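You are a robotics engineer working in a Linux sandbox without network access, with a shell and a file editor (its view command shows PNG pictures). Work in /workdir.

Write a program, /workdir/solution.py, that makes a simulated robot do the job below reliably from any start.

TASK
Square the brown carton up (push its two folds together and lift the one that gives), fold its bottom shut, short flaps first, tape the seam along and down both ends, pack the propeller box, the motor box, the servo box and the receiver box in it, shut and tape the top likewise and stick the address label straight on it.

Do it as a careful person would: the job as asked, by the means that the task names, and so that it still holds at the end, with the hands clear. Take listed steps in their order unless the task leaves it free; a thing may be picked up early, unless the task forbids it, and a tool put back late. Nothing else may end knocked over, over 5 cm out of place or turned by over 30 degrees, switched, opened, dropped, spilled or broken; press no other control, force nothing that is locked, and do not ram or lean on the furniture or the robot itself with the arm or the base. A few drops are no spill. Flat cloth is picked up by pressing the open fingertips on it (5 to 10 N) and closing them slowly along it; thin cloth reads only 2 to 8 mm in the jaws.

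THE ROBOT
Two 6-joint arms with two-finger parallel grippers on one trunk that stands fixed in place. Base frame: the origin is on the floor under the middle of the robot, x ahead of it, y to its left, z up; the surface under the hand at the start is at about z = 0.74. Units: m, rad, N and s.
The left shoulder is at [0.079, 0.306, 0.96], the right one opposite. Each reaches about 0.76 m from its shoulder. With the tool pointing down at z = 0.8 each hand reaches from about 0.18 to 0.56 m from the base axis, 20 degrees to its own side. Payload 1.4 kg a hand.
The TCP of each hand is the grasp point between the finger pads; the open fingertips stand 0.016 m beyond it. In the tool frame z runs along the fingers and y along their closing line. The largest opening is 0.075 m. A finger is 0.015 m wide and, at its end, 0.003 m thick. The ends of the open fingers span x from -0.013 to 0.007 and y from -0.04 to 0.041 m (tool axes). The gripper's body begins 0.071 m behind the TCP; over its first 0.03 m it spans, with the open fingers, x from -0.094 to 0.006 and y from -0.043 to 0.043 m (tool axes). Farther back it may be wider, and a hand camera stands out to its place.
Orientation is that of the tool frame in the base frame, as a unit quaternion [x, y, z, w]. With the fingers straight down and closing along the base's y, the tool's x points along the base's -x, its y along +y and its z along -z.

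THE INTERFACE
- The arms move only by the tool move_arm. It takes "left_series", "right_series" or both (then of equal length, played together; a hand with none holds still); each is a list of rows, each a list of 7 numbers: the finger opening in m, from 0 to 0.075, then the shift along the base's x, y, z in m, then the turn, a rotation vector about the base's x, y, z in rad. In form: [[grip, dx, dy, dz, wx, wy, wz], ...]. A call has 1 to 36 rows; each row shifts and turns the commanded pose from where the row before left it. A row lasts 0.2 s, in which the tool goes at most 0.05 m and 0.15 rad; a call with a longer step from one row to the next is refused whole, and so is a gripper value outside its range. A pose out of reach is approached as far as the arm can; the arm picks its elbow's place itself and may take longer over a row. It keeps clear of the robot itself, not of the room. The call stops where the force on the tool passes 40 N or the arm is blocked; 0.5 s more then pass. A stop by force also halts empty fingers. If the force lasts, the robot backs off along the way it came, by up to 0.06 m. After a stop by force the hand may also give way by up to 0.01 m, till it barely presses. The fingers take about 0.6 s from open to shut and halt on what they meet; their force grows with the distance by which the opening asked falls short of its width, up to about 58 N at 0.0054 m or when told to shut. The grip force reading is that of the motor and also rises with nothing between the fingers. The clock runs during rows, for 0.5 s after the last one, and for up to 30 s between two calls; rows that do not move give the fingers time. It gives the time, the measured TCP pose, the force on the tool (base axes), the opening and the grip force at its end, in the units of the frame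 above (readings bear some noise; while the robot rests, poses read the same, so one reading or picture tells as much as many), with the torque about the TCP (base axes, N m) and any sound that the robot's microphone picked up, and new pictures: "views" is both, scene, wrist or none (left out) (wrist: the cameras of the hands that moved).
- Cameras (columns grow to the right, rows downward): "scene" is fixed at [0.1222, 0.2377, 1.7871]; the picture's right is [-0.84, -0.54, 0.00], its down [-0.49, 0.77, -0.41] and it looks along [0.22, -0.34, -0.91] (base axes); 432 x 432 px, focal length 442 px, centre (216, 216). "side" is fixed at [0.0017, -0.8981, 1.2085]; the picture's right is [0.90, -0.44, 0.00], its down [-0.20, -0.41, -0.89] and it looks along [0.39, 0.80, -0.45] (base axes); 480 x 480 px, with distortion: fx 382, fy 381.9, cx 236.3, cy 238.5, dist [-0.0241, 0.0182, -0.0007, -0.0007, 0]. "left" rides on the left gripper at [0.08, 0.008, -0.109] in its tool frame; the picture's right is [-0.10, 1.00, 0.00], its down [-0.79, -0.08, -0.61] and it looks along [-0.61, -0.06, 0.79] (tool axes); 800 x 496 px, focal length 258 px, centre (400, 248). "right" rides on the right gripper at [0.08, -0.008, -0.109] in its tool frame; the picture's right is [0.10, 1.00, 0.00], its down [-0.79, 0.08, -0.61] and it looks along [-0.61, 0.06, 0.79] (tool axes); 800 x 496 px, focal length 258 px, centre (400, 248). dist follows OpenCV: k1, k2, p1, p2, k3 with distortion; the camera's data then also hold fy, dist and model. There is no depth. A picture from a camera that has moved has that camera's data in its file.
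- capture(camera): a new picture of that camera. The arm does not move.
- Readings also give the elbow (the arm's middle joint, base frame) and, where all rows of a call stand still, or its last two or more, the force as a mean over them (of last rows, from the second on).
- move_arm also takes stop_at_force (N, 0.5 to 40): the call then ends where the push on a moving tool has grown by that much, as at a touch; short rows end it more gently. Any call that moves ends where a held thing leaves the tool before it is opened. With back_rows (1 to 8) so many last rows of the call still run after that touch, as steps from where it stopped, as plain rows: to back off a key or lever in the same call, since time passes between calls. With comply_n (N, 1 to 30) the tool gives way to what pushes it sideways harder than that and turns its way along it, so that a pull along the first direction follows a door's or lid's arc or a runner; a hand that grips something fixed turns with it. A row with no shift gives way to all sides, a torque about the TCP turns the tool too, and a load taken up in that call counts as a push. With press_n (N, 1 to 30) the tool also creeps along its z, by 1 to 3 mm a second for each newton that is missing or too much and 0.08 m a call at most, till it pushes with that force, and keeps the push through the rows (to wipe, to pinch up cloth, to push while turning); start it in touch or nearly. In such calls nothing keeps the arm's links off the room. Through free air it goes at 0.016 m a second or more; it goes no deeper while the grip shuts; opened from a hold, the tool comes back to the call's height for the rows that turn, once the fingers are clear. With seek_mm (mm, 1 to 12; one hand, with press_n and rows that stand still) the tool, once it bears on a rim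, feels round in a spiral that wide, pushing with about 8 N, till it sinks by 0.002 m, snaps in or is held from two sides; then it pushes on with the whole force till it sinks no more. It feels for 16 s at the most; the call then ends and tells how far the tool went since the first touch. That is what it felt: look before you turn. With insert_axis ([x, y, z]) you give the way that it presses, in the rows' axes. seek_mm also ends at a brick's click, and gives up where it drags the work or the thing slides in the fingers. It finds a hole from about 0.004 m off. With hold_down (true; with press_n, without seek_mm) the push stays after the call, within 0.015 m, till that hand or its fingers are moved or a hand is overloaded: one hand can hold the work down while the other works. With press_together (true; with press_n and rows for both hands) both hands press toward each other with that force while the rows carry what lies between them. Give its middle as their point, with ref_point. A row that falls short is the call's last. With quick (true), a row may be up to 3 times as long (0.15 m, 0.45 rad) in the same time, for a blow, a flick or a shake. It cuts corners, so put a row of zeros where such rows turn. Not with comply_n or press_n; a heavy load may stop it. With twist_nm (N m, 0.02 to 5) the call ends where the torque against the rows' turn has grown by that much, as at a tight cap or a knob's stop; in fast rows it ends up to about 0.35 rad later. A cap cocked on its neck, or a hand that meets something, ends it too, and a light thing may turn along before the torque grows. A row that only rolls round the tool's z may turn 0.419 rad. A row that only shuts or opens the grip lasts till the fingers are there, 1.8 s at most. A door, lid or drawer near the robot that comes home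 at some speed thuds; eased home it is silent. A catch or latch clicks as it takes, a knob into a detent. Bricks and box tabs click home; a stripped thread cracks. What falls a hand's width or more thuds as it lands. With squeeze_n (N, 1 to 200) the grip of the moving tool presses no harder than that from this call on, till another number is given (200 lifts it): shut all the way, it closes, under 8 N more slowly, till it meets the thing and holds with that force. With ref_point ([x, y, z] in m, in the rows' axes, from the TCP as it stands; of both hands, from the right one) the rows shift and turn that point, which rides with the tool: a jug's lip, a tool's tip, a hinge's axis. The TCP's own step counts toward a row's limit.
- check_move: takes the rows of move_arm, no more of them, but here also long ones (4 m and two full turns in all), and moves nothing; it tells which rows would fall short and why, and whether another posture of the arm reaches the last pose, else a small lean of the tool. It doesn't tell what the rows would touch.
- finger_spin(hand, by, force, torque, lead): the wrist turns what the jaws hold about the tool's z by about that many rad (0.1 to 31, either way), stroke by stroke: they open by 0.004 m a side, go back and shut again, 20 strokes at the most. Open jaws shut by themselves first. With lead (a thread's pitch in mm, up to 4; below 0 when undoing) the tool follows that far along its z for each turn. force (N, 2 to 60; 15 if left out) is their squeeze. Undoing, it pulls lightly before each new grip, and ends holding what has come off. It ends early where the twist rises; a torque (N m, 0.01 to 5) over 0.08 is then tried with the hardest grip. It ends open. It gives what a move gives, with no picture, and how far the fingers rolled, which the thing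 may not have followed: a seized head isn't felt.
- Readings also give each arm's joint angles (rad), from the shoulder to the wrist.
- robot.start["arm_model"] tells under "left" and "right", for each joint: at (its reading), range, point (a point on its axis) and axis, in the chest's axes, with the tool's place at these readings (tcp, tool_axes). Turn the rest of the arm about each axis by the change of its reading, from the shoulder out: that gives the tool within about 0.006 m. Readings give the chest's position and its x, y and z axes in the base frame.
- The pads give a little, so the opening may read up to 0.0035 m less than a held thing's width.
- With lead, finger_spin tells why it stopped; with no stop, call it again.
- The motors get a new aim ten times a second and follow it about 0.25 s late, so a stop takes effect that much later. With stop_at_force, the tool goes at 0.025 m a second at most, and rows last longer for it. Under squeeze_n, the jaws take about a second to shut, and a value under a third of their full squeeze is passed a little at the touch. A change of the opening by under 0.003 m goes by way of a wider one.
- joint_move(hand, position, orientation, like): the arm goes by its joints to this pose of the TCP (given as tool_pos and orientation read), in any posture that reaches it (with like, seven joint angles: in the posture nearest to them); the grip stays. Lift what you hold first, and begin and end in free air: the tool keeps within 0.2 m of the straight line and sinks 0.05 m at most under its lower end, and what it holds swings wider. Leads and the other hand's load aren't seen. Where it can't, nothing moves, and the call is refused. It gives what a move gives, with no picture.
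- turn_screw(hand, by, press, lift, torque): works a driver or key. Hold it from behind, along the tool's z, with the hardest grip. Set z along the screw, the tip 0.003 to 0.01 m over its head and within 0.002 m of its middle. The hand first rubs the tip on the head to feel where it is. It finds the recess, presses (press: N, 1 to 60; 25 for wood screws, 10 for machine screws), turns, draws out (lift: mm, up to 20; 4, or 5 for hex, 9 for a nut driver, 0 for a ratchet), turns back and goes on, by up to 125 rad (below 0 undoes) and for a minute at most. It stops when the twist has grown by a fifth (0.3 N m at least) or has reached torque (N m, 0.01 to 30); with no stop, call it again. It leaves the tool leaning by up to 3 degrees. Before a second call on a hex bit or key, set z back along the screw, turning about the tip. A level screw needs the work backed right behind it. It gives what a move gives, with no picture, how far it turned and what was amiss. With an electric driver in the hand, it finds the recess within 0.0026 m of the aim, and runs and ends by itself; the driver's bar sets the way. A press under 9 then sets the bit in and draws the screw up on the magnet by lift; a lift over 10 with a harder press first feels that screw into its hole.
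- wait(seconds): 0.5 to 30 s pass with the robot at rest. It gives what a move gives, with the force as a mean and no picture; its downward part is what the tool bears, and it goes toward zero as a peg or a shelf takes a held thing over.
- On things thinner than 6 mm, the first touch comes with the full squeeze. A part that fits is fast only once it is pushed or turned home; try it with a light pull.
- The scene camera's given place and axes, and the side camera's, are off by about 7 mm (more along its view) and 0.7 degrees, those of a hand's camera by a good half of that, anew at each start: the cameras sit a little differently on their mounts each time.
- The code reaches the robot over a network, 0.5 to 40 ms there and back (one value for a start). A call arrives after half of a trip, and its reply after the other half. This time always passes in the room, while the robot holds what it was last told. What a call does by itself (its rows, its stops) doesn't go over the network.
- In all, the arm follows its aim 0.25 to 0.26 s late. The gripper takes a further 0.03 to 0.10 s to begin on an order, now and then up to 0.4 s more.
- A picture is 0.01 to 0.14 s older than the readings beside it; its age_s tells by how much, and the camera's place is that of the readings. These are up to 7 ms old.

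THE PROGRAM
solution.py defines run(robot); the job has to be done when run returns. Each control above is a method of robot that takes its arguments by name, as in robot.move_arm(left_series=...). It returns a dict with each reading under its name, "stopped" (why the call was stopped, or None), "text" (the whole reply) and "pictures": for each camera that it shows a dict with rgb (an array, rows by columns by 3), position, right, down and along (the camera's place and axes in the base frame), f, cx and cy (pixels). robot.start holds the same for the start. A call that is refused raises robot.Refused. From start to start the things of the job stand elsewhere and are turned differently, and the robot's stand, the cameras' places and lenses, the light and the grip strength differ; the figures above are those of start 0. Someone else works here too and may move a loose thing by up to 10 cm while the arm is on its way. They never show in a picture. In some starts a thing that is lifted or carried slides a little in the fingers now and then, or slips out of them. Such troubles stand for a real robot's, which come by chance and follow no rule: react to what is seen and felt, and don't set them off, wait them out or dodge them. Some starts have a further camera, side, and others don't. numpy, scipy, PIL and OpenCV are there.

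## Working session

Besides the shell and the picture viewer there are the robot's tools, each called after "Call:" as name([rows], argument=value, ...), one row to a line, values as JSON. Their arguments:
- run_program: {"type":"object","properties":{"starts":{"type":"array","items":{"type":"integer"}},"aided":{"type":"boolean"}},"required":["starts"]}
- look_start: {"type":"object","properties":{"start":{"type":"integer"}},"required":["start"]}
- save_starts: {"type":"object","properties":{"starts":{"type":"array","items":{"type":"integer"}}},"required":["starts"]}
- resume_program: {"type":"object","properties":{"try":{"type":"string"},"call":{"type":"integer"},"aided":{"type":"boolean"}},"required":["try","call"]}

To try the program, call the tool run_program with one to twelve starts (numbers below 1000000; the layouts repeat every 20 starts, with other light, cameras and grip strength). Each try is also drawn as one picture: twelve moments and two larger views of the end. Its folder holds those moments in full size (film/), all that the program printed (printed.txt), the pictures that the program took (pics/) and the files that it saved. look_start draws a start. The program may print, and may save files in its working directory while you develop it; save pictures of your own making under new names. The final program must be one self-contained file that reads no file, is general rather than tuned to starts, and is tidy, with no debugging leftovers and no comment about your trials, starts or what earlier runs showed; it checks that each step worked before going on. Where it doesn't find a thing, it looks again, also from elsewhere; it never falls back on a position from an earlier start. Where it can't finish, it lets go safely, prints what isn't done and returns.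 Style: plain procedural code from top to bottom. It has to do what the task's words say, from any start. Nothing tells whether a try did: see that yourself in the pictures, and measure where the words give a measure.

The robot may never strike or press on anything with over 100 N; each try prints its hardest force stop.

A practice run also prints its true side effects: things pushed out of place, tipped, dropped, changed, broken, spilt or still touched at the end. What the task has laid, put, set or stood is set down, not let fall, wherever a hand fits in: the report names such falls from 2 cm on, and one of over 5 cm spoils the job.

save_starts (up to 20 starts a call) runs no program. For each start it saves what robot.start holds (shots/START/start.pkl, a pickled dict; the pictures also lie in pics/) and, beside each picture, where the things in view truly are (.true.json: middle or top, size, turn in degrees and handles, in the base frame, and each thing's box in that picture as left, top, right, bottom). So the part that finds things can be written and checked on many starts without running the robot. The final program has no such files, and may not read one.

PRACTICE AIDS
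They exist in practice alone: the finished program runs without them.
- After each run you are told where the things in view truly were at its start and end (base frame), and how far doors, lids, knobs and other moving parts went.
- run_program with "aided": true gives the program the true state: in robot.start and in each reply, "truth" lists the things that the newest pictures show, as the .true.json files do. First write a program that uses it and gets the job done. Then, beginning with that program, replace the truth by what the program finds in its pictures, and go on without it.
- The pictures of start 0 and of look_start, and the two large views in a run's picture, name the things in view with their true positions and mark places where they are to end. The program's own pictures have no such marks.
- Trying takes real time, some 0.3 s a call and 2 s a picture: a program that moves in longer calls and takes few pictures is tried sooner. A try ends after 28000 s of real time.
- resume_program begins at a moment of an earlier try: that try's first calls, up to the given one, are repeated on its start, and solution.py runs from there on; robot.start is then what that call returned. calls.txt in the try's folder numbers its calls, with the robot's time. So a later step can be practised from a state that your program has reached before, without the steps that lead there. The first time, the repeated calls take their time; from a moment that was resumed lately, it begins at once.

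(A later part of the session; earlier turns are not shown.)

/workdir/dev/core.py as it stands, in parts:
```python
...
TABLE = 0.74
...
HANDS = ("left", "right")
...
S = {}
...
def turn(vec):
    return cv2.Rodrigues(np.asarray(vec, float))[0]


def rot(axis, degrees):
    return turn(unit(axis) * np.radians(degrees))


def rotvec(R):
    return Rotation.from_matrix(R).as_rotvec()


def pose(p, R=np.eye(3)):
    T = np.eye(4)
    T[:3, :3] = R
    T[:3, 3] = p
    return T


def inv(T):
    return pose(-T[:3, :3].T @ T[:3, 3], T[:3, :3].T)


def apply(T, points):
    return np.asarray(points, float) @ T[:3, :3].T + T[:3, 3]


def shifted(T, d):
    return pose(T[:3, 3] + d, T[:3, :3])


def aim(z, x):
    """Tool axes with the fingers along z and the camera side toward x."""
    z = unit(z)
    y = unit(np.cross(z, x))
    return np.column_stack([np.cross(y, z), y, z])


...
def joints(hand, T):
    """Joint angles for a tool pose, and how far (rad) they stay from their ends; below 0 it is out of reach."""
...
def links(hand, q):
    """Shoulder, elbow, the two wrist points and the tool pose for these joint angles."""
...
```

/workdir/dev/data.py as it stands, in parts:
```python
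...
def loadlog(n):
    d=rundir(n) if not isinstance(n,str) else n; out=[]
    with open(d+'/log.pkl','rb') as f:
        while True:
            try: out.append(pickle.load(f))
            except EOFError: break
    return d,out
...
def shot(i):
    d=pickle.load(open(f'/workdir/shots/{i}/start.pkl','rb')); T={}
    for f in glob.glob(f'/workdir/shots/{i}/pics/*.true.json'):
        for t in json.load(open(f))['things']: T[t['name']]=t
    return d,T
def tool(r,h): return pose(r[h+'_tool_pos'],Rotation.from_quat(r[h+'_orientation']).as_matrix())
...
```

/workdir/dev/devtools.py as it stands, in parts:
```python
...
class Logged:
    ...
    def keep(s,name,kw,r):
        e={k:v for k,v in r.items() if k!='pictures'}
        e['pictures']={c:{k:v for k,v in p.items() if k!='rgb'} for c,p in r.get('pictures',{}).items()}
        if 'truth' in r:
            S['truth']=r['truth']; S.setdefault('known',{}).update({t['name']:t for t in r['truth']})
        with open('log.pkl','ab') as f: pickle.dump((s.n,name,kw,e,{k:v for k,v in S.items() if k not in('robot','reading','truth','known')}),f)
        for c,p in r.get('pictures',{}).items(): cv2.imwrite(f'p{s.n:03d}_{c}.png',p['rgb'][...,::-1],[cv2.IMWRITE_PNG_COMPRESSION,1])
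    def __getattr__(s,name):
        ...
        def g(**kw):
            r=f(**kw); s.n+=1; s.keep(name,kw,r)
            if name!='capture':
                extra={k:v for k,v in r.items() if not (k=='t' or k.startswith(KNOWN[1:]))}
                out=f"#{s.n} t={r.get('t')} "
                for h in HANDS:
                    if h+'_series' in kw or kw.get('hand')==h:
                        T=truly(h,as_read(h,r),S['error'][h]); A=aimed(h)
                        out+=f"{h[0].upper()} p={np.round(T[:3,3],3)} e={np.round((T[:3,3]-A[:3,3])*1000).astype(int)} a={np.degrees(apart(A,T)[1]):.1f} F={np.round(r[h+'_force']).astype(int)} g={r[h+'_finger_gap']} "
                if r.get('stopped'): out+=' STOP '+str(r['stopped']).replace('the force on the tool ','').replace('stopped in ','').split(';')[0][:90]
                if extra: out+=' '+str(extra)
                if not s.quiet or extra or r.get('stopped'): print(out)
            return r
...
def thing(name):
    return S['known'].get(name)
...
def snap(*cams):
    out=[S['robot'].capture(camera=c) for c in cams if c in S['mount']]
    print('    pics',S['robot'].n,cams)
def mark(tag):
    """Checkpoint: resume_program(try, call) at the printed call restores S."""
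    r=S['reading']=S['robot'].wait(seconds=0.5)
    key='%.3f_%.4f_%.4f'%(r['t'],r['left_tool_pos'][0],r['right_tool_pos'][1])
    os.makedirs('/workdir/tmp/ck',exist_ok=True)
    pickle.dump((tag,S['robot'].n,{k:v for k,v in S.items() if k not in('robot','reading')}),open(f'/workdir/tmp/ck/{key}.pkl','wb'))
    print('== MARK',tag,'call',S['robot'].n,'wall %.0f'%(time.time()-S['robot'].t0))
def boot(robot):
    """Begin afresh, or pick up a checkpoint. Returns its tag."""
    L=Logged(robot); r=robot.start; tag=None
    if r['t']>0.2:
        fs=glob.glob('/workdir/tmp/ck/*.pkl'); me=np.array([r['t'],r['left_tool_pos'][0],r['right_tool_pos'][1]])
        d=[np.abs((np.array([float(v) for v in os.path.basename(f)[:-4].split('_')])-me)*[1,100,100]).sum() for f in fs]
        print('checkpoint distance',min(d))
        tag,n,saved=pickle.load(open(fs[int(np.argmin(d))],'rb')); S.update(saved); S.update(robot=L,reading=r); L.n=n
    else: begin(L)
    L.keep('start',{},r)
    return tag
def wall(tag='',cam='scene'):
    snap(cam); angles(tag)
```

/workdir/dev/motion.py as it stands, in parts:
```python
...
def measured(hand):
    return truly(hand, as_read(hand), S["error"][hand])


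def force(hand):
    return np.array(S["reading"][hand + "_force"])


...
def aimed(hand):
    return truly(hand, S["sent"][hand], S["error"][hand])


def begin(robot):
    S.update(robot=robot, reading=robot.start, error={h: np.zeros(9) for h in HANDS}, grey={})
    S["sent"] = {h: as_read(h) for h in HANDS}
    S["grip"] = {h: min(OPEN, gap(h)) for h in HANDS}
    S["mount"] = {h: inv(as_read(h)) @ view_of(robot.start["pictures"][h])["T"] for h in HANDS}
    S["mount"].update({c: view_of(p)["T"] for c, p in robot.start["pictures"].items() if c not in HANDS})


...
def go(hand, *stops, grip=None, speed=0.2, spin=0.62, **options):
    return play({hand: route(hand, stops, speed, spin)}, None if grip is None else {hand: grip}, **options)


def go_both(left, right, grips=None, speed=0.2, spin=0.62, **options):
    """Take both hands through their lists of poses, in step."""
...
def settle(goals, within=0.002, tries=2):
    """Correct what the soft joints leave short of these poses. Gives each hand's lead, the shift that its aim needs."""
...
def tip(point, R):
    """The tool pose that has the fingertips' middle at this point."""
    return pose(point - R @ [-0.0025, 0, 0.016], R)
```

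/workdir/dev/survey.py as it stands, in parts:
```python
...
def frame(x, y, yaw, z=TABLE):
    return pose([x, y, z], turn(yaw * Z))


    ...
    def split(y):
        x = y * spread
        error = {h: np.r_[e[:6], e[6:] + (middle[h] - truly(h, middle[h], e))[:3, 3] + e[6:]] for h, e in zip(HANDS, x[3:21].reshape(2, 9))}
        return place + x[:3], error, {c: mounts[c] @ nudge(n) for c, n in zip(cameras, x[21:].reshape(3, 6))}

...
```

View /workdir/tmp/m.png

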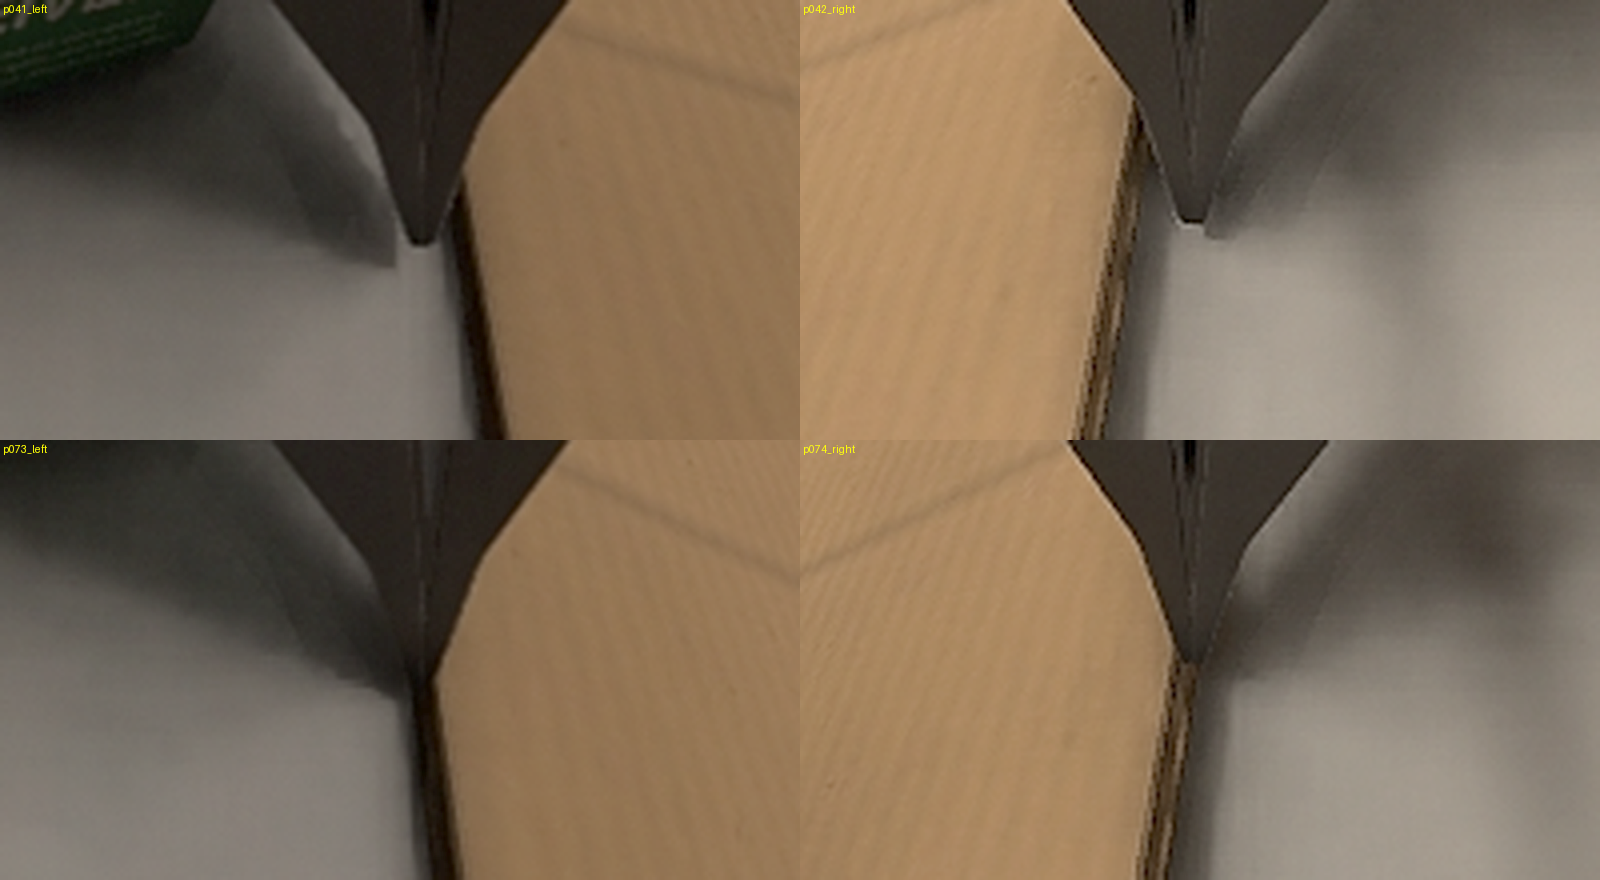

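```bash
cd /workdir; head -3 runs/010_start2/calls.txt | cut -c1-200; tail -2 runs/010_start2/calls.txt | cut -c1-200; python - <<'EOF'
s=open('dev/devtools.py').read()
a=s.index('def mark('); b=s.index('def wall(')
s=s[:a]+'''def mark(tag):
    S['mark']=tag; S['reading']=S['robot'].wait(seconds=0.5)
    print('== MARK',tag,'call',S['robot'].n,'wall %.0f'%(time.time()-S['robot'].t0))
def boot(robot,run=None,call=None):
    """Begin afresh, or pick up S from that call of that run."""
    L=Logged(robot); r=robot.start
    if run:
        with open(sorted(glob.glob(f'/workdir/runs/{run}*'))[0]+'/log.pkl','rb') as f:
            while True:
                e=pickle.load(f)
                if e[0]==call: break
        S.update(e[4]); S.update(robot=L,reading=r); L.n=call
        print('resumed; off by',[np.round(np.subtract(r[h+'_tool_pos'],e[3].get(h+'_tool_pos',r[h+'_tool_pos']))*1e3,1) for h in HANDS])
    else: begin(L)
    L.keep('start',{},r)
def st(tag='',cam='scene'):
    snap(cam); c=thing('brown carton'); K=frame0()
    print('      ',tag,'wall',thing('brown carton left wall')['now'],c['centre'],c['yaw'],c['tilt'],*[np.round(apply(inv(K)@measured(h),[-0.0025,0,0.016])*1e3).astype(int) for h in HANDS],' '.join(sorted(''.join(w[0] for w in t['name'].split()[2:4]).upper()+'=%d'%t['now'] for t in S['truth'] if 'flap' in t['name'] and abs(t['now'])>=1)))
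def frame0():
    x,y,yaw=S['place']; return pose([x,y,TABLE],turn(yaw*Z))
'''
s=s.replace("{k:v for k,v in S.items() if k not in('robot','reading','truth','known')}","{k:v for k,v in S.items() if k not in('robot','reading','truth')}").replace(" p={np.round(T[:3,3],3)}","")
open('dev/devtools.py','w').write(s)
EOF
cat > solution.py <<'EOF'
import sys; sys.path.insert(0,'/workdir/dev')
from devtools import *
from survey import *
def run(robot):
    boot(robot,'010',77); K=frame(*S['place']); c,a=K[:3,0],K[:3,1]
    RL=rot(c,-42)@aim(-Z,-c); RR=rot(c,42)@aim(-Z,-c)
    P=lambda y,z:apply(K,[0,y,z])
    A=aimed('right'); L=aimed('left')
    def both(d,ease):
        t=np.radians(d)
        return [shifted(L,ease*0.5*a)],[shifted(A,(0.17*(1-np.cos(t))-ease)*a+0.17*(np.sin(t)-0.05)*Z-ease*0.5*Z)]
    for d,ease in ((5,0),(8,0),(12,0.005),(20,0.012),(30,0.018),(45,0.022),(60,0.024),(75,0.024),(90,0.024)):
        go_both(*both(d,ease),speed=0.04); st((d,ease))
        if d==20 and thing('brown carton left wall')['now']<6: return
    snap('side'); mark('square')
    go('right',shifted(aimed('right'),-0.07*a),speed=0.03); st('back'); snap('side')
    S['robot'].wait(seconds=3); st('later')
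EOF
```

```text
1 2.8 s move_arm
2 2.8 s capture
3 8.5 s move_arm
96 108.3 s capture
97 109.5 s move_arm
```

Call:
resume_program(try="010_start2", call=77, aided=true)

```text
start 2: the program ran to its end; ended at 102 s after 8 calls; force stops 0; side effects: parcel is still touched; parcel right is still touched; parcel left is still touched; picture: runs/013_start2/film.png
truly, at the start (base frame, m): brown carton middle [0.401, -0.038, 0.742], turned -103.0 degrees; propeller box middle [0.577, -0.165, 0.757], turned -105.0 degrees; brown carton inside top [0.357, -0.029, 0.828], turned -103.0 degrees; motor box middle [0.305, 0.18, 0.76], turned 82.0 degrees; servo box middle [0.456, 0.267, 0.758], turned -66.0 degrees; receiver box middle [0.465, 0.155, 0.753], turned 115.0 degrees; address label middle [0.581, 0.193, 0.815], turned -103.0 degrees; brown carton back bottom flap middle [0.272, -0.184, 0.752], turned to 0.0 degrees (shut 90.0, open 0.0); brown carton back wall middle [0.364, -0.204, 0.752], turned to 178.0 degrees (shut 90.0, open 0.0); brown carton front bottom flap middle [0.309, -0.018, 0.742], turned to 0.0 degrees (shut 90.0, open 0.0); brown carton right bottom flap middle [0.268, -0.219, 0.745], turned to -0.0 degrees (shut 90.0, open 0.0); brown carton left bottom flap middle [0.321, 0.016, 0.749], turned to 0.0 degrees (shut 90.0, open 0.0); brown carton right wall middle [0.356, -0.239, 0.745], turned to 2.0 degrees (shut 90.0, open 0.0); brown carton left wall middle [0.409, -0.004, 0.749], turned to 2.0 degrees (shut 90.0, open 0.0); brown carton back top flap middle [0.455, -0.225, 0.752], turned to 0.0 degrees (shut 90.0, open 0.0); brown carton front top flap middle [0.493, -0.059, 0.742], turned to 0.0 degrees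 (shut 90.0, open 0.0)
truly, at the end (base frame, m): brown carton middle [0.401, -0.039, 0.758], turned -102.0 degrees; propeller box middle [0.577, -0.165, 0.757], turned -105.0 degrees; brown carton inside top [0.36, -0.018, 0.844], turned -102.0 degrees; motor box middle [0.305, 0.18, 0.76], turned 82.0 degrees; servo box middle [0.456, 0.267, 0.758], turned -66.0 degrees; receiver box middle [0.465, 0.155, 0.753], turned 115.0 degrees; address label middle [0.581, 0.193, 0.815], turned -103.0 degrees; brown carton left wall middle [0.408, -0.004, 0.76], turned to 2.0 degrees (shut 90.0, open 0.0); brown carton right wall middle [0.358, -0.237, 0.79], turned to 2.0 degrees (shut 90.0, open 0.0); brown carton left bottom flap middle [0.32, 0.015, 0.76], turned to 0.0 degrees (shut 90.0, open 0.0); brown carton right bottom flap middle [0.27, -0.218, 0.79], turned to 0.0 degrees (shut 90.0, open 0.0); brown carton back wall middle [0.366, -0.202, 0.792], turned to 178.0 degrees (shut 90.0, open 0.0); brown carton left top flap middle [0.496, -0.023, 0.76], turned to 0.0 degrees (shut 90.0, open 0.0); brown carton front bottom flap middle [0.309, -0.019, 0.758], turned to 0.1 degrees (shut 90.0, open 0.0); brown carton back bottom flap middle [0.274, -0.182, 0.792], turned to 0.0 degrees (shut 90.0, open 0.0); brown carton back top flap middle [0.457, -0.222, 0.792], turned to 0.0 degrees (shut 90.0, open 0.0)
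truly, parts that move: brown carton back bottom flap turns from 90 (shut) to 0 (open) degrees: 0 at the start, 0 to 0 on the way, 0 at the end; brown carton back wall turns from 90 (shut) to 0 (open) degrees: 178 at the start, 178 to 178 on the way, 178 at the end; brown carton front bottom flap turns from 90 (shut) to 0 (open) degrees: 0 at the start, 0 to 0.1 on the way, 0.1 at the end; brown carton right bottom flap turns from 90 (shut) to 0 (open) degrees: -0 at the start, -0 to -0 on the way, 0 at the end; brown carton left bottom flap turns from 90 (shut) to 0 (open) degrees: 0 at the start, 0 to 0 on the way, 0 at the end; brown carton right wall turns from 90 (shut) to 0 (open) degrees: 2 at the start, 2 to 2 on the way, 2 at the end; brown carton left wall turns from 90 (shut) to 0 (open) degrees: 2 at the start, 2 to 2 on the way, 2 at the end; brown carton back top flap turns from 90 (shut) to 0 (open) degrees: 0 at the start, 0 to 0 on the way, 0 at the end
```

```bash
cd /workdir; dev/L | sed 's/g=0.000[01]//g'; python dev/mont.py L 3 480 side 2>&1 | tail -1
```

```text
resumed; off by [array([-0.5, -0.5,  0. ]), array([ 0.4,  0.1, -0.8])]
#78 t=98.8 L e=[ 1 16 -3] a=3.3 F=[ 5 14  8] g=0.0 R e=[  1 -21 -15] a=7.3 F=[ -1 -10  -2] g=0.0 
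       (5, 0) wall 2.0 [0.401, -0.04, 0.747] -102.0 2 [ -5 201  -1] [   3 -206   17] 
#80 t=99.8 L e=[ 1 16 -3] a=3.3 F=[ 5 12  8] g=0.0 R e=[  2 -21 -16] a=7.3 F=[ -3 -11  -2] g=0.0 
       (8, 0) wall 2.0 [0.401, -0.04, 0.749] -102.0 3 [ -5 201  -1] [   3 -205   25] 
#82 t=100.8 L e=[ 0 14 -3] a=3.3 F=[ 4 11  8] g=0.0 R e=[  2 -18 -15] a=7.0 F=[-1 -8 -2] g=0.0 
       (12, 0.005) wall 2.0 [0.401, -0.04, 0.752] -102.0 5 [ -5 202  -1] [   3 -206   35] 
#84 t=102.0 L e=[ 0 11 -3] a=3.3 F=[0 7 5] g=0.0 R e=[  1 -15 -12] a=5.8 F=[-1 -6 -2] g=0.0 
       (20, 0.012) wall 2.0 [0.401, -0.039, 0.758] -102.0 8 [ -5 203  -1] [   1 -203   57] 
ValueError: cannot write empty image
```

```bash
cd /workdir/dev; python - <<'EOF'
from data import *
from survey import *
acc={}
for i in range(20):
    d,T=shot(i); c=T['brown carton']; K=frame(*c['centre'][:2],np.radians(c['yaw']+90))
    for n,t in T.items():
        if 'pivot' in t: acc.setdefault(n,[]).append(np.r_[apply(inv(K),t['pivot']),apply(inv(K),t['centre']),K[:3,:3].T@t['axis']])
for n,v in acc.items(): print(n,len(v),np.round(np.mean(v,0)[:6]*1e3,1),np.round(np.mean(v,0)[6:],2))
print(T['brown carton left wall'])
EOF
python - <<'EOF'
import cv2,numpy as np,glob
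im=cv2.imread('/workdir/runs/008_start2/p042_right.png')[::-1,::-1]
im2=cv2.imread('/workdir/runs/008_start2/p041_left.png')[::-1,::-1]
o=np.hstack([cv2.resize(im2[250:496,350:550],None,fx=4,fy=4,interpolation=cv2.INTER_CUBIC),cv2.resize(im[250:496,250:450],None,fx=4,fy=4,interpolation=cv2.INTER_CUBIC)])
cv2.imwrite('/workdir/tmp/m.png',(255*(o/255.)**0.6).astype('uint8'))
EOF
```

```text
brown carton back wall 20 [   0.6 -290.    10.     0.6 -170.    12. ] [-1. -0.  0.]
brown carton back bottom flap 19 [ -50.3 -170.2   12.   -93.4 -170.6   12. ] [ 0. -1.  0.]
brown carton front bottom flap 18 [-50.6  -0.3   2.  -94.1  -0.7   2. ] [-0.  1.  0.]
brown carton left wall 18 [  0.1 -50.1  10.   -0.1  35.    9. ] [-1. -0.  0.]
brown carton left bottom flap 15 [-46.9  34.7   9.  -90.1  34.7   9. ] [ 0.   -1.    0.03]
brown carton right wall 15 [   0.5 -120.     3.     0.8 -205.6    5. ] [-1. -0.  0.]
brown carton right bottom flap 13 [ -46.2 -205.4    5.   -89.4 -205.7    5. ] [-0.    1.   -0.03]
brown carton back top flap 15 [  51.2 -169.8   12.    94.3 -169.9   12. ] [-0.  1.  0.]
brown carton front top flap 17 [50.5 -0.3  2.  94.   0.2  2. ] [ 0. -1.  0.]
brown carton right top flap 5 [  47.8 -204.8    5.    91.3 -204.1    5. ] [ 0.01 -1.    0.03]
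brown carton left top flap 11 [46.4 35.2  9.  89.7 35.1  9. ] [-0.    1.   -0.03]
{'name': 'brown carton left wall', 'centre': [0.409, -0.104, 0.749], 'moves': 'turns', 'axis': [-0.98, 0.22, 0.0], 'pivot': [0.39, -0.187, 0.75], 'now': 2.0, 'shut_open': [90.0, 0.0], 'box': [0, 249, 150, 297]}
```

View /workdir/tmp/m.png

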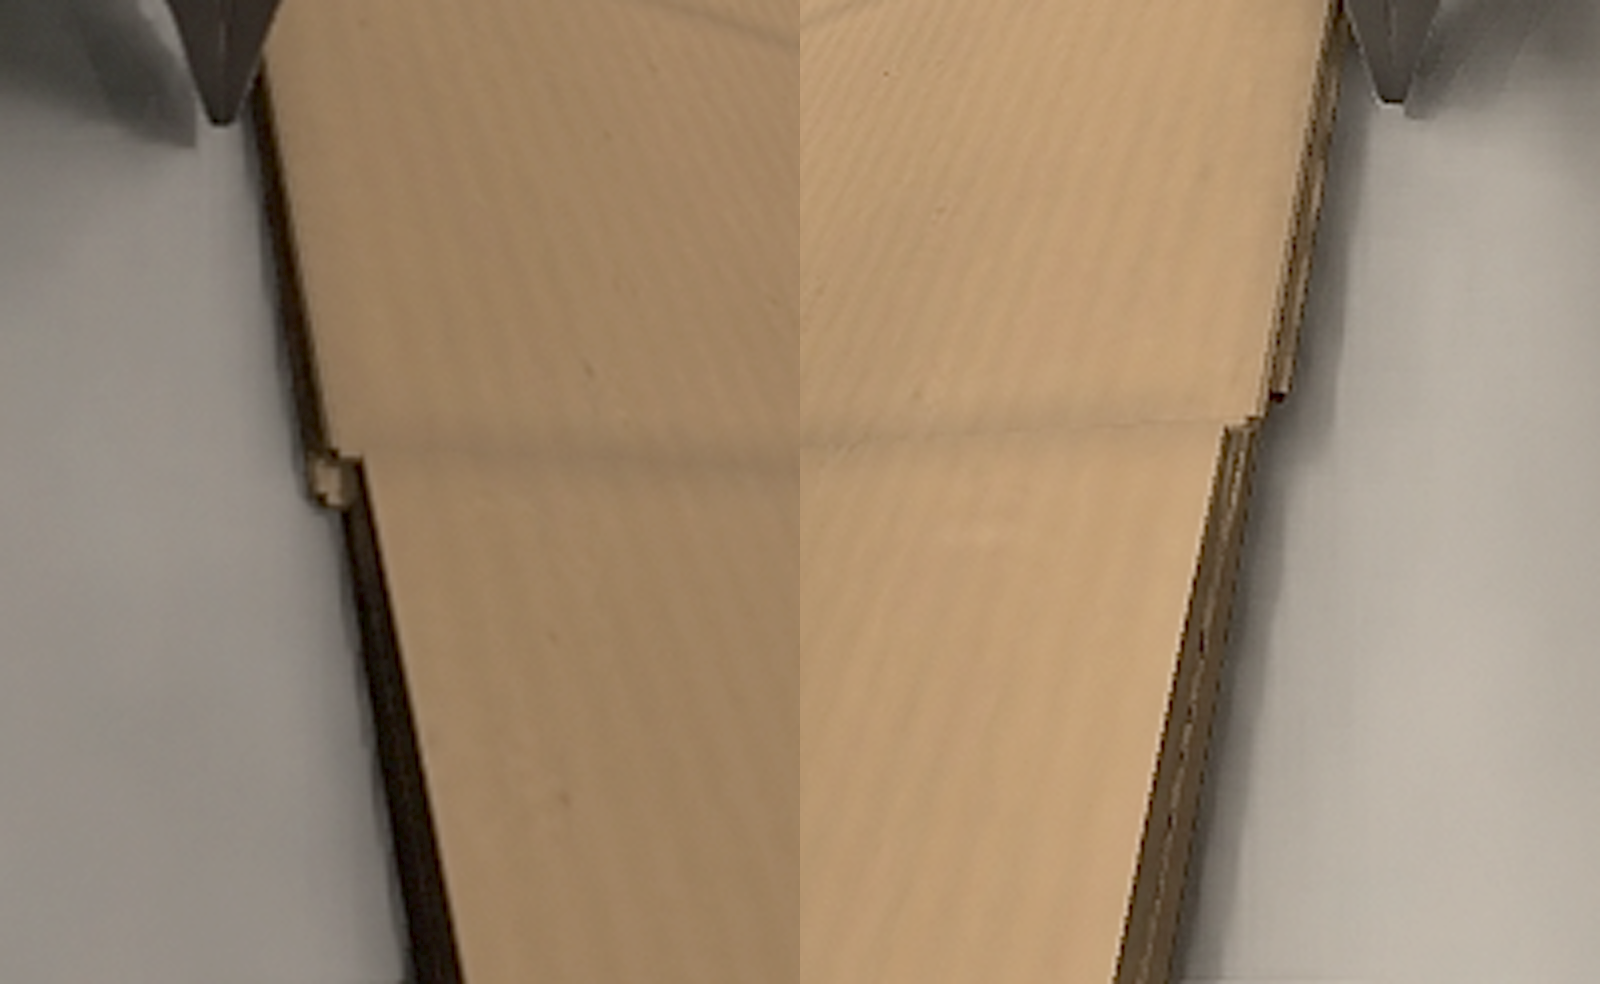

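```bash
cd /workdir/dev; cat >> core.py <<'EOF'


def jacobian(hand, q):
    """How the TCP's place and turn change with each joint."""
    T = links(hand, q)[-1]
    near = [links(hand, q + 1e-5 * e)[-1] for e in np.eye(6)]
    return np.column_stack([np.r_[N[:3, 3] - T[:3, 3], rotvec(N[:3, :3] @ T[:3, :3].T)] / 1e-5 for N in near])
EOF
python - <<'EOF'
from data import *
from motion import *
import sys
for run in ('009','010','012','008'):
  d,L=loadlog(glob.glob(f'/workdir/runs/{run}*')[0])
  for h in HANDS:
    A=[];B=[]
    for n,name,kw,e,s in L:
        if name!='move_arm' or e['stopped']: continue
        q=joints(h,tool(e,h))[0]; qc=joints(h,s['sent'][h])[0]
        A.append(q-qc); B.append(jacobian(h,q).T@np.r_[e[h+'_force'],e[h+'_moment']])
    A=np.array(A);B=np.array(B); k=(A*B).sum(0)/(A*A).sum(0)
    print(run,h,len(A),'K',np.round(k,1),'res',np.round((B-k*A).std(0),2),'max',np.round(abs(B).max(0),1),'dq',np.round(np.degrees(abs(A).mean(0)),2))
EOF
```

```text
009 left 9 K [372.2 229.3 -59.8  12.9  13.8  11.5] res [0.57 0.97 0.52 0.12 0.14 0.04] max [4.5 3.7 1.6 0.3 1.  0.3] dq [0.2  0.27 0.2  0.45 1.32 0.57]
009 right 9 K [233.1 -19.8 110.    8.6  14.5   8.9] res [0.98 0.66 0.43 0.22 0.22 0.06] max [6.6 1.4 1.2 0.6 3.6 0.9] dq [0.56 0.27 0.18 0.89 3.69 2.05]
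010 left 30 K [306.6 334.2 186.3   1.2  16.9   8.2] res [0.47 2.07 1.13 0.41 0.28 0.05] max [9.  7.  3.3 1.  1.1 0.4] dq [0.7  0.29 0.33 1.64 1.64 1.31]
010 right 30 K [277.6 296.6 382.7  10.7  14.8   9.7] res [0.34 1.51 1.12 0.41 0.25 0.05] max [7.1 8.2 6.  1.  1.8 0.4] dq [0.5  0.52 0.28 0.72 3.   1.23]
012 left 9 K [286.  177.5 134.4   9.1  14.5   8.2] res [0.57 1.42 0.78 0.39 0.3  0.06] max [4.2 2.8 1.8 0.9 0.5 0.2] dq [0.46 0.12 0.16 0.95 0.64 0.82]
012 right 9 K [234.4  28.8 190.5   2.1  15.3   8.6] res [0.23 0.59 0.4  0.26 0.19 0.03] max [3.4 1.4 1.4 0.6 1.7 0.4] dq [0.41 0.24 0.13 0.65 3.57 1.75]
008 left 27 K [23.4 -3.2 54.4 -0.5 -1.5  0.7] res [0.4  0.28 0.47 0.41 0.11 0.07] max [1.5 0.7 1.1 0.8 0.2 0.2] dq [0.1  0.24 0.25 0.82 0.88 0.66]
008 right 27 K [-16.4  -6.3  84.8  -4.8   1.9   4.4] res [0.22 0.26 0.41 0.4  0.12 0.07] max [0.7 0.7 1.5 1.4 0.3 0.3] dq [0.12 0.3  0.25 0.69 0.74 0.92]
```

```bash
cd /workdir; cat >> dev/motion.py <<'EOF'


STIFF = np.array([250, 250, 200, 12, 14, 9])


def bearing(hand, T, push, point=(-0.0025, 0, 0.016)):
    """The aim that makes the soft arm stand at T while that point of the tool pushes with this force."""
    q = joints(hand, T)[0]
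    return links(hand, q + jacobian(hand, q).T @ np.r_[push, np.cross(T[:3, :3] @ point, push)] / STIFF)[-1]
EOF
cat > solution.py <<'EOF'
import sys; sys.path.insert(0,'/workdir/dev')
from devtools import *
from survey import *
def run(robot):
    boot(robot,'008',43); K=frame(*S['place']); c,a=K[:3,0],K[:3,1]
    RL=rot(c,-32)@aim(-Z,-c); RR=rot(c,30)@aim(-Z,-c)
    P=lambda y,z:apply(K,[0,y,z])
    for zr,F in ((0.009,20),(0.009,30),(0.011,20),(0.011,30),(0.007,30)):
        G={'left':tip(P(0.209,0.002),RL),'right':tip(P(-0.216,zr),RR)}
        go_both([G['left']],[G['right']],speed=0.05); lead=settle(G,0.001)
        def both(d,F):
            t=np.radians(d)
            return [bearing('left',shifted(tip(P(0.207,0.002),RL),lead['left']),-F*a-2*Z)],[bearing('right',shifted(tip(P(-0.035-0.17*np.cos(t),zr+0.17*np.sin(t)-0.006),RR),lead['right']),F*a+(d>2)*1*Z)]
        for d,f in ((2,4),(2,F),(5,F),(8,F)):
            go_both(*both(d,f),speed=0.04,spin=0.15); st((zr,d,f))
            if f==4: snap('right')
        if thing('brown carton left wall')['now']>5: break
        go_both(*both(2,F),speed=0.04); go_both(*both(2,2),speed=0.04,spin=0.2)
    else: return
    for d,f in ((12,12),(20,6),(30,4),(45,3),(60,2),(75,2),(90,1)):
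        go_both(*both(d,f),speed=0.04,spin=0.2); st((d,f))
    snap('side'); mark('square')
    go('right',shifted(aimed('right'),-0.07*a),speed=0.03); st('back'); snap('side')
    S['robot'].wait(seconds=3); st('later')
EOF
python - <<'EOF'
s=open('/workdir/dev/devtools.py').read().replace("S.update(e[4]);","S.update(e[4]); S.setdefault('place',np.array([0.3827,-0.122,-0.2183]));"); open('/workdir/dev/devtools.py','w').write(s)
EOF
```

```text
(no output)
```

Call:
resume_program(try="008_start2", call=43, aided=true)

```text
start 2: the program ran to its end; ended at 105 s after 33 calls; force stops 0; side effects: none; picture: runs/014_start2/film.png
truly, at the start (base frame, m): brown carton middle [0.401, -0.038, 0.742], turned -103.0 degrees; propeller box middle [0.577, -0.165, 0.757], turned -105.0 degrees; brown carton inside top [0.357, -0.029, 0.828], turned -103.0 degrees; motor box middle [0.305, 0.18, 0.76], turned 82.0 degrees; servo box middle [0.456, 0.267, 0.758], turned -66.0 degrees; receiver box middle [0.465, 0.155, 0.753], turned 115.0 degrees; address label middle [0.581, 0.193, 0.815], turned -103.0 degrees; brown carton back bottom flap middle [0.272, -0.184, 0.752], turned to 0.0 degrees (shut 90.0, open 0.0); brown carton back wall middle [0.364, -0.204, 0.752], turned to 178.0 degrees (shut 90.0, open 0.0); brown carton front bottom flap middle [0.309, -0.018, 0.742], turned to 0.0 degrees (shut 90.0, open 0.0); brown carton right bottom flap middle [0.268, -0.219, 0.745], turned to -0.0 degrees (shut 90.0, open 0.0); brown carton left bottom flap middle [0.321, 0.016, 0.749], turned to 0.0 degrees (shut 90.0, open 0.0); brown carton right wall middle [0.356, -0.239, 0.745], turned to 2.0 degrees (shut 90.0, open 0.0); brown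 carton left wall middle [0.409, -0.004, 0.749], turned to 2.0 degrees (shut 90.0, open 0.0); brown carton back top flap middle [0.455, -0.225, 0.752], turned to 0.0 degrees (shut 90.0, open 0.0); brown carton front top flap middle [0.493, -0.059, 0.742], turned to 0.0 degrees (shut 90.0, open 0.0)
truly, at the end (base frame, m): brown carton middle [0.401, -0.039, 0.742], turned -103.0 degrees; propeller box middle [0.577, -0.165, 0.757], turned -105.0 degrees; brown carton inside top [0.358, -0.029, 0.828], turned -103.0 degrees; motor box middle [0.305, 0.18, 0.76], turned 82.0 degrees; servo box middle [0.456, 0.267, 0.758], turned -66.0 degrees; receiver box middle [0.465, 0.155, 0.753], turned 115.0 degrees; address label middle [0.581, 0.193, 0.815], turned -103.0 degrees; brown carton left wall middle [0.411, 0.004, 0.783], turned to 26.4 degrees (shut 90.0, open 0.0); brown carton back wall middle [0.367, -0.188, 0.821], turned to 153.6 degrees (shut 90.0, open 0.0); brown carton left bottom flap middle [0.324, 0.024, 0.783], turned to 0.0 degrees (shut 90.0, open 0.0); brown carton left top flap middle [0.499, -0.016, 0.783], turned to 0.0 degrees (shut 90.0, open 0.0); brown carton back bottom flap middle [0.275, -0.167, 0.821], turned to 0.0 degrees (shut 90.0, open 0.0); brown carton back top flap middle [0.458, -0.209, 0.821], turned to 0.0 degrees (shut 90.0, open 0.0); brown carton right wall middle [0.357, -0.232, 0.78], turned to 26.4 degrees (shut 90.0, open 0.0); brown carton front bottom flap middle [0.31, -0.018, 0.742], turned to 0.0 degrees (shut 90.0, open 0.0); brown carton front top flap middle [0.493, -0.061, 0.742], turned to 0.0 degrees (shut 90.0, open 0.0)
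truly, parts that move: brown carton back bottom flap turns from 90 (shut) to 0 (open) degrees: 0 at the start, 0 to 0 on the way, 0 at the end; brown carton back wall turns from 90 (shut) to 0 (open) degrees: 178 at the start, 89.8 to 178 on the way, 153.6 at the end; brown carton front bottom flap turns from 90 (shut) to 0 (open) degrees: 0 at the start, 0 to 0 on the way, 0 at the end; brown carton right bottom flap turns from 90 (shut) to 0 (open) degrees: -0 at the start, -0 to -0 on the way, -0 at the end; brown carton left bottom flap turns from 90 (shut) to 0 (open) degrees: 0 at the start, 0 to 0 on the way, 0 at the end; brown carton right wall turns from 90 (shut) to 0 (open) degrees: 2 at the start, 2 to 90.2 on the way, 26.4 at the end; brown carton left wall turns from 90 (shut) to 0 (open) degrees: 2 at the start, 2 to 90.2 on the way, 26.4 at the end; brown carton back top flap turns from 90 (shut) to 0 (open) degrees: 0 at the start, 0 to 0 on the way, 0 at the end
```

```bash
cd /workdir; dev/L | sed 's/g=0.000[01]//g; s/g=0.0 //g'| grep -B1 wall | grep -v "^--"
```

```text
#47 t=82.3 L e=[0 7 0] a=1.6 F=[-2  7  2]  R e=[ -4 -12  -6] a=4.0 F=[ 0 -9  1]  
       (0.009, 2, 4) wall 2.0 [0.401, -0.039, 0.742] -103.0 0 [ -1 204   2] [  -4 -208    8] 
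#50 t=84.4 L e=[  8  37 -20] a=11.2 F=[10 21  6]  R e=[ -3 -42 -27] a=15.3 F=[ -4 -23  -1]  
       (0.009, 2, 20) wall 2.0 [0.401, -0.039, 0.742] -103.0 0 [  0 200   3] [  -5 -204    9] 
#52 t=85.4 L e=[  8  37 -20] a=11.2 F=[ 8 20  6]  R e=[ -3 -43 -30] a=15.7 F=[ -4 -21  -2]  
       (0.009, 5, 20) wall 4.4 [0.401, -0.039, 0.742] -103.0 0 [  0 200   3] [  -5 -204   16] 
#54 t=86.4 L e=[  8  37 -20] a=11.2 F=[ 9 21  6]  R e=[ -4 -43 -29] a=15.6 F=[ -3 -20  -1]  
       (0.009, 8, 20) wall 7.7 [0.401, -0.039, 0.742] -103.0 0 [  0 200   3] [  -5 -203   26] 
#56 t=87.6 L e=[  4  22 -10] a=6.4 F=[ 0 13  3]  R e=[ -4 -28 -18] a=9.9 F=[ -3 -10  -2]  
       (12, 12) wall 11.6 [0.401, -0.039, 0.742] -103.0 0 [  0 202   2] [  -5 -203   37] 
#58 t=88.8 L e=[ 2 12 -4] a=3.0 F=[4 7 3]  R e=[ -3 -18 -11] a=5.9 F=[-2 -8 -1]  
       (20, 6) wall 18.0 [0.401, -0.039, 0.743] -103.0 1 [  0 204   1] [  -3 -199   60] 
#60 t=90.2 L e=[ 1  8 -2] a=2.1 F=[2 6 3]  R e=[ -2 -14 -10] a=4.7 F=[-1 -6  0]  
       (30, 4) wall 28.8 [0.402, -0.039, 0.742] -102.0 0 [  0 205   1] [  -2 -187   85] 
#62 t=92.0 L e=[ 1  7 -1] a=1.5 F=[-1  4  2]  R e=[ -2 -10  -7] a=3.1 F=[-2 -4  0]  
       (45, 3) wall 45.1 [0.401, -0.039, 0.742] -102.0 0 [  0 206   0] [  -2 -158  122] 
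#64 t=93.8 L e=[ 0  5 -1] a=1.2 F=[-3  4  1]  R e=[-2 -6 -5] a=1.9 F=[ 0 -3 -2]  
       (60, 2) wall 60.3 [0.401, -0.039, 0.742] -103.0 0 [  0 207  -1] [  -1 -121  150] 
#66 t=95.7 L e=[ 0  5 -1] a=1.3 F=[-2  2  0]  R e=[-3 -4 -3] a=1.2 F=[ 0 -2 -2]  
       (75, 2) wall 76.0 [0.401, -0.039, 0.743] -103.0 0 [  0 207  -2] [ -3 -78 169] 
#68 t=97.5 L e=[ 1  3 -1] a=0.7 F=[4 2 2]  R e=[-5 -3  0] a=0.7 F=[-4 -3  1]  
       (90, 1) wall 90.1 [0.4, -0.04, 0.744] -104.0 1 [  1 207  -2] [ -5 -36 176] 
#71 t=98.6 
== MARK square call 71 wall 29
#72 t=101.5 R e=[ 2 -3 -1] a=1.0 F=[ 4 -1  0]  
       back wall 26.4 [0.401, -0.039, 0.742] -103.0 0 [  1 208  -2] [   3 -104  176] 
#75 t=105.1 
       later wall 26.4 [0.401, -0.039, 0.742] -103.0 0 [  1 208  -2] [   3 -104  176] 
```

```bash
cd /workdir; cat > solution.py <<'EOF'
import sys; sys.path.insert(0,'/workdir/dev')
from devtools import *
from survey import *
def run(robot):
    boot(robot,'014',71); K=frame(*S['place']); c,a=K[:3,0],K[:3,1]
    RL=rot(c,-32)@aim(-Z,-c); RR=rot(c,30)@aim(-Z,-c)
    P=lambda y,z:apply(K,[0,y,z])
    go('left',tip(P(0.235,0.03),RL),tip(P(0.24,0.21),RL),speed=0.1); st('left away'); snap('side')
    go('left',tip(P(0.12,0.2),RL),speed=0.1); go('left',bearing('left',tip(P(0.12,0.177),RL),-4*Z),speed=0.03); st('on top')
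    go('right',shifted(aimed('right'),-0.05*a),tip(P(-0.15,0.22),RR)); st('right away')
    def top(d,F,up=0): t=np.radians(d); return bearing('left',tip(P(0.12-0.17*np.cos(t),0.007+0.17*np.sin(t)+up),RL),-F*Z)
    for most in (115,130,145):
        go('left',*[top(d,3) for d in np.linspace(90,most,6)],speed=0.06); st(('bent',most)); snap('side')
        go('left',*[top(d,3) for d in np.linspace(most,90,6)],speed=0.06); st('back')
        go('left',top(90,0,0.02),speed=0.05); st('free')
        if thing('brown carton left wall')['now']<70: return
        go('left',top(90,3),speed=0.05)
EOF
```

```text
(no output)
```

Call:
resume_program(try="014_start2", call=71, aided=true)

```text
start 2: the program ran to its end; ended at 133 s after 32 calls; force stops 0; side effects: none; picture: runs/015_start2/film.png
truly, at the start (base frame, m): brown carton middle [0.401, -0.038, 0.742], turned -103.0 degrees; propeller box middle [0.577, -0.165, 0.757], turned -105.0 degrees; brown carton inside top [0.357, -0.029, 0.828], turned -103.0 degrees; motor box middle [0.305, 0.18, 0.76], turned 82.0 degrees; servo box middle [0.456, 0.267, 0.758], turned -66.0 degrees; receiver box middle [0.465, 0.155, 0.753], turned 115.0 degrees; address label middle [0.581, 0.193, 0.815], turned -103.0 degrees; brown carton back bottom flap middle [0.272, -0.184, 0.752], turned to 0.0 degrees (shut 90.0, open 0.0); brown carton back wall middle [0.364, -0.204, 0.752], turned to 178.0 degrees (shut 90.0, open 0.0); brown carton front bottom flap middle [0.309, -0.018, 0.742], turned to 0.0 degrees (shut 90.0, open 0.0); brown carton right bottom flap middle [0.268, -0.219, 0.745], turned to -0.0 degrees (shut 90.0, open 0.0); brown carton left bottom flap middle [0.321, 0.016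, 0.749], turned to 0.0 degrees (shut 90.0, open 0.0); brown carton right wall middle [0.356, -0.239, 0.745], turned to 2.0 degrees (shut 90.0, open 0.0); brown carton left wall middle [0.409, -0.004, 0.749], turned to 2.0 degrees (shut 90.0, open 0.0); brown carton back top flap middle [0.455, -0.225, 0.752], turned to 0.0 degrees (shut 90.0, open 0.0); brown carton front top flap middle [0.493, -0.059, 0.742], turned to 0.0 degrees (shut 90.0, open 0.0)
truly, at the end (base frame, m): brown carton middle [0.374, -0.09, 0.742], turned -101.0 degrees; propeller box middle [0.577, -0.165, 0.757], turned -105.0 degrees; motor box middle [0.305, 0.18, 0.76], turned 82.0 degrees; servo box middle [0.456, 0.267, 0.758], turned -66.0 degrees; receiver box middle [0.465, 0.155, 0.753], turned 115.0 degrees; address label middle [0.581, 0.193, 0.815], turned -103.0 degrees; brown carton left wall middle [0.393, 0.008, 0.826], turned to 75.3 degrees (shut 90.0, open 0.0); brown carton left top flap middle [0.482, -0.009, 0.826], turned to 0.1 degrees (shut 90.0, open 0.0); brown carton left bottom flap middle [0.305, 0.025, 0.826], turned to 0.0 degrees (shut 90.0, open 0.0); brown carton back wall middle [0.366, -0.133, 0.91], turned to 104.7 degrees (shut 90.0, open 0.0); brown carton right wall middle [0.347, -0.231, 0.825], turned to 75.3 degrees (shut 90.0, open 0.0); brown carton back top flap middle [0.458, -0.15, 0.91], turned to 0.3 degrees (shut 90.0, open 0.0); brown carton right top flap middle [0.436, -0.248, 0.825], turned to -0.0 degrees (shut 90.0, open 0.0); brown carton back bottom flap middle [0.274, -0.115, 0.91], turned to 0.0 degrees (shut 90.0, open 0.0); brown carton right bottom flap middle [0.259, -0.214, 0.825], turned to -0.0 degrees (shut 90.0, open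 0.0); brown carton front bottom flap middle [0.282, -0.073, 0.743], turned to 1.1 degrees (shut 90.0, open 0.0)
truly, parts that move: brown carton back bottom flap turns from 90 (shut) to 0 (open) degrees: 0 at the start, 0 to 0 on the way, 0 at the end; brown carton back wall turns from 90 (shut) to 0 (open) degrees: 178 at the start, 45 to 178 on the way, 104.7 at the end; brown carton front bottom flap turns from 90 (shut) to 0 (open) degrees: 0 at the start, 0 to 1.1 on the way, 1.1 at the end; brown carton right bottom flap turns from 90 (shut) to 0 (open) degrees: -0 at the start, -0 to -0 on the way, -0 at the end; brown carton left bottom flap turns from 90 (shut) to 0 (open) degrees: 0 at the start, 0 to 0 on the way, 0 at the end; brown carton right wall turns from 90 (shut) to 0 (open) degrees: 2 at the start, 2 to 135 on the way, 75.3 at the end; brown carton left wall turns from 90 (shut) to 0 (open) degrees: 2 at the start, 2 to 135 on the way, 75.3 at the end; brown carton back top flap turns from 90 (shut) to 0 (open) degrees: 0 at the start, 0 to 0.3 on the way, 0.3 at the end
```

```bash
cd /workdir; dev/L | sed 's/g=0.000[01]//g; s/g=0.0 //g'; python dev/mont.py L 4 400 side:60,40,460,400
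```

```text
resumed; off by [array([0., 0., 0.]), array([0.1, 0. , 0. ])]
#72 t=101.7 L e=[ 5  2 -5] a=1.2 F=[ 1  1 -2]  
       left away wall 98.6 [0.417, 0.029, 0.863] -104.0 45 [  5 243 205] [ -3 -36 176] 
#75 t=103.8 L e=[-2 12 -2] a=2.8 F=[-4  7  1]  
#76 t=105.5 L e=[ 0  9 -1] a=2.1 F=[2 3 1]  
       on top wall 135.0 [0.39, -0.075, 0.827] -102.0 45 [ -2 134 168] [ -3 -43 172] 
#78 t=107.1 R e=[ 3 -2 -3] a=1.6 F=[ 1  0 -2]   {'heard': 'thud'}
       right away wall 75.4 [0.374, -0.09, 0.742] -101.0 0 [  0 128 169] [   4 -151  217] 
#80 t=109.9 L e=[ 0  2 -4] a=0.8 F=[ 4 -1  0]  
       ('bent', 115) wall 75.3 [0.374, -0.09, 0.742] -101.0 0 [  0 198 152] [   0 -152  218] 
#83 t=112.8 L e=[-3  1  2] a=1.0 F=[-4  2 -1]  
       back wall 75.3 [0.374, -0.09, 0.742] -101.0 0 [ -3 124 173] [   0 -152  218] 
#85 t=114.0 L e=[ 3  1 -1] a=1.3 F=[-3  1 -1]  
       free wall 75.3 [0.374, -0.09, 0.742] -101.0 0 [  2 122 196] [   0 -152  218] 
#87 t=115.2 L e=[-2  0  3] a=0.9 F=[0 0 1]  
#88 t=117.9 L e=[0 1 2] a=1.0 F=[0 0 0]  
       ('bent', 130) wall 75.3 [0.374, -0.09, 0.742] -101.0 0 [  1 234 134] [   0 -152  218] 
#91 t=120.8 L e=[-2  0  2] a=1.1 F=[-4  2 -1]  
       back wall 75.3 [0.374, -0.09, 0.742] -101.0 0 [ -2 123 173] [   0 -152  219] 
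#93 t=122.0 L e=[ 3  1 -2] a=1.3 F=[-2  1 -1]  
       free wall 75.3 [0.374, -0.09, 0.742] -101.0 0 [  3 122 195] [   0 -152  219] 
#95 t=123.1 L e=[-2  1  4] a=0.8 F=[0 1 1]  
#96 t=126.9 L e=[-2  0  2] a=0.9 F=[0 0 1]  
       ('bent', 145) wall 75.3 [0.374, -0.09, 0.742] -101.0 0 [  0 262 102] [   0 -152  219] 
#99 t=130.8 L e=[-3  1  2] a=1.0 F=[-4  2  0]  
       back wall 75.3 [0.374, -0.09, 0.742] -101.0 0 [ -3 124 173] [   0 -152  219] 
#101 t=132.0 L e=[ 3  2 -1] a=1.0 F=[-2  0 -1]  
       free wall 75.3 [0.374, -0.09, 0.742] -101.0 0 [  2 122 196] [   0 -152  219] 
#103 t=133.2 L e=[-2  0  3] a=1.0 F=[1 0 1]  
(1600, 360)
```

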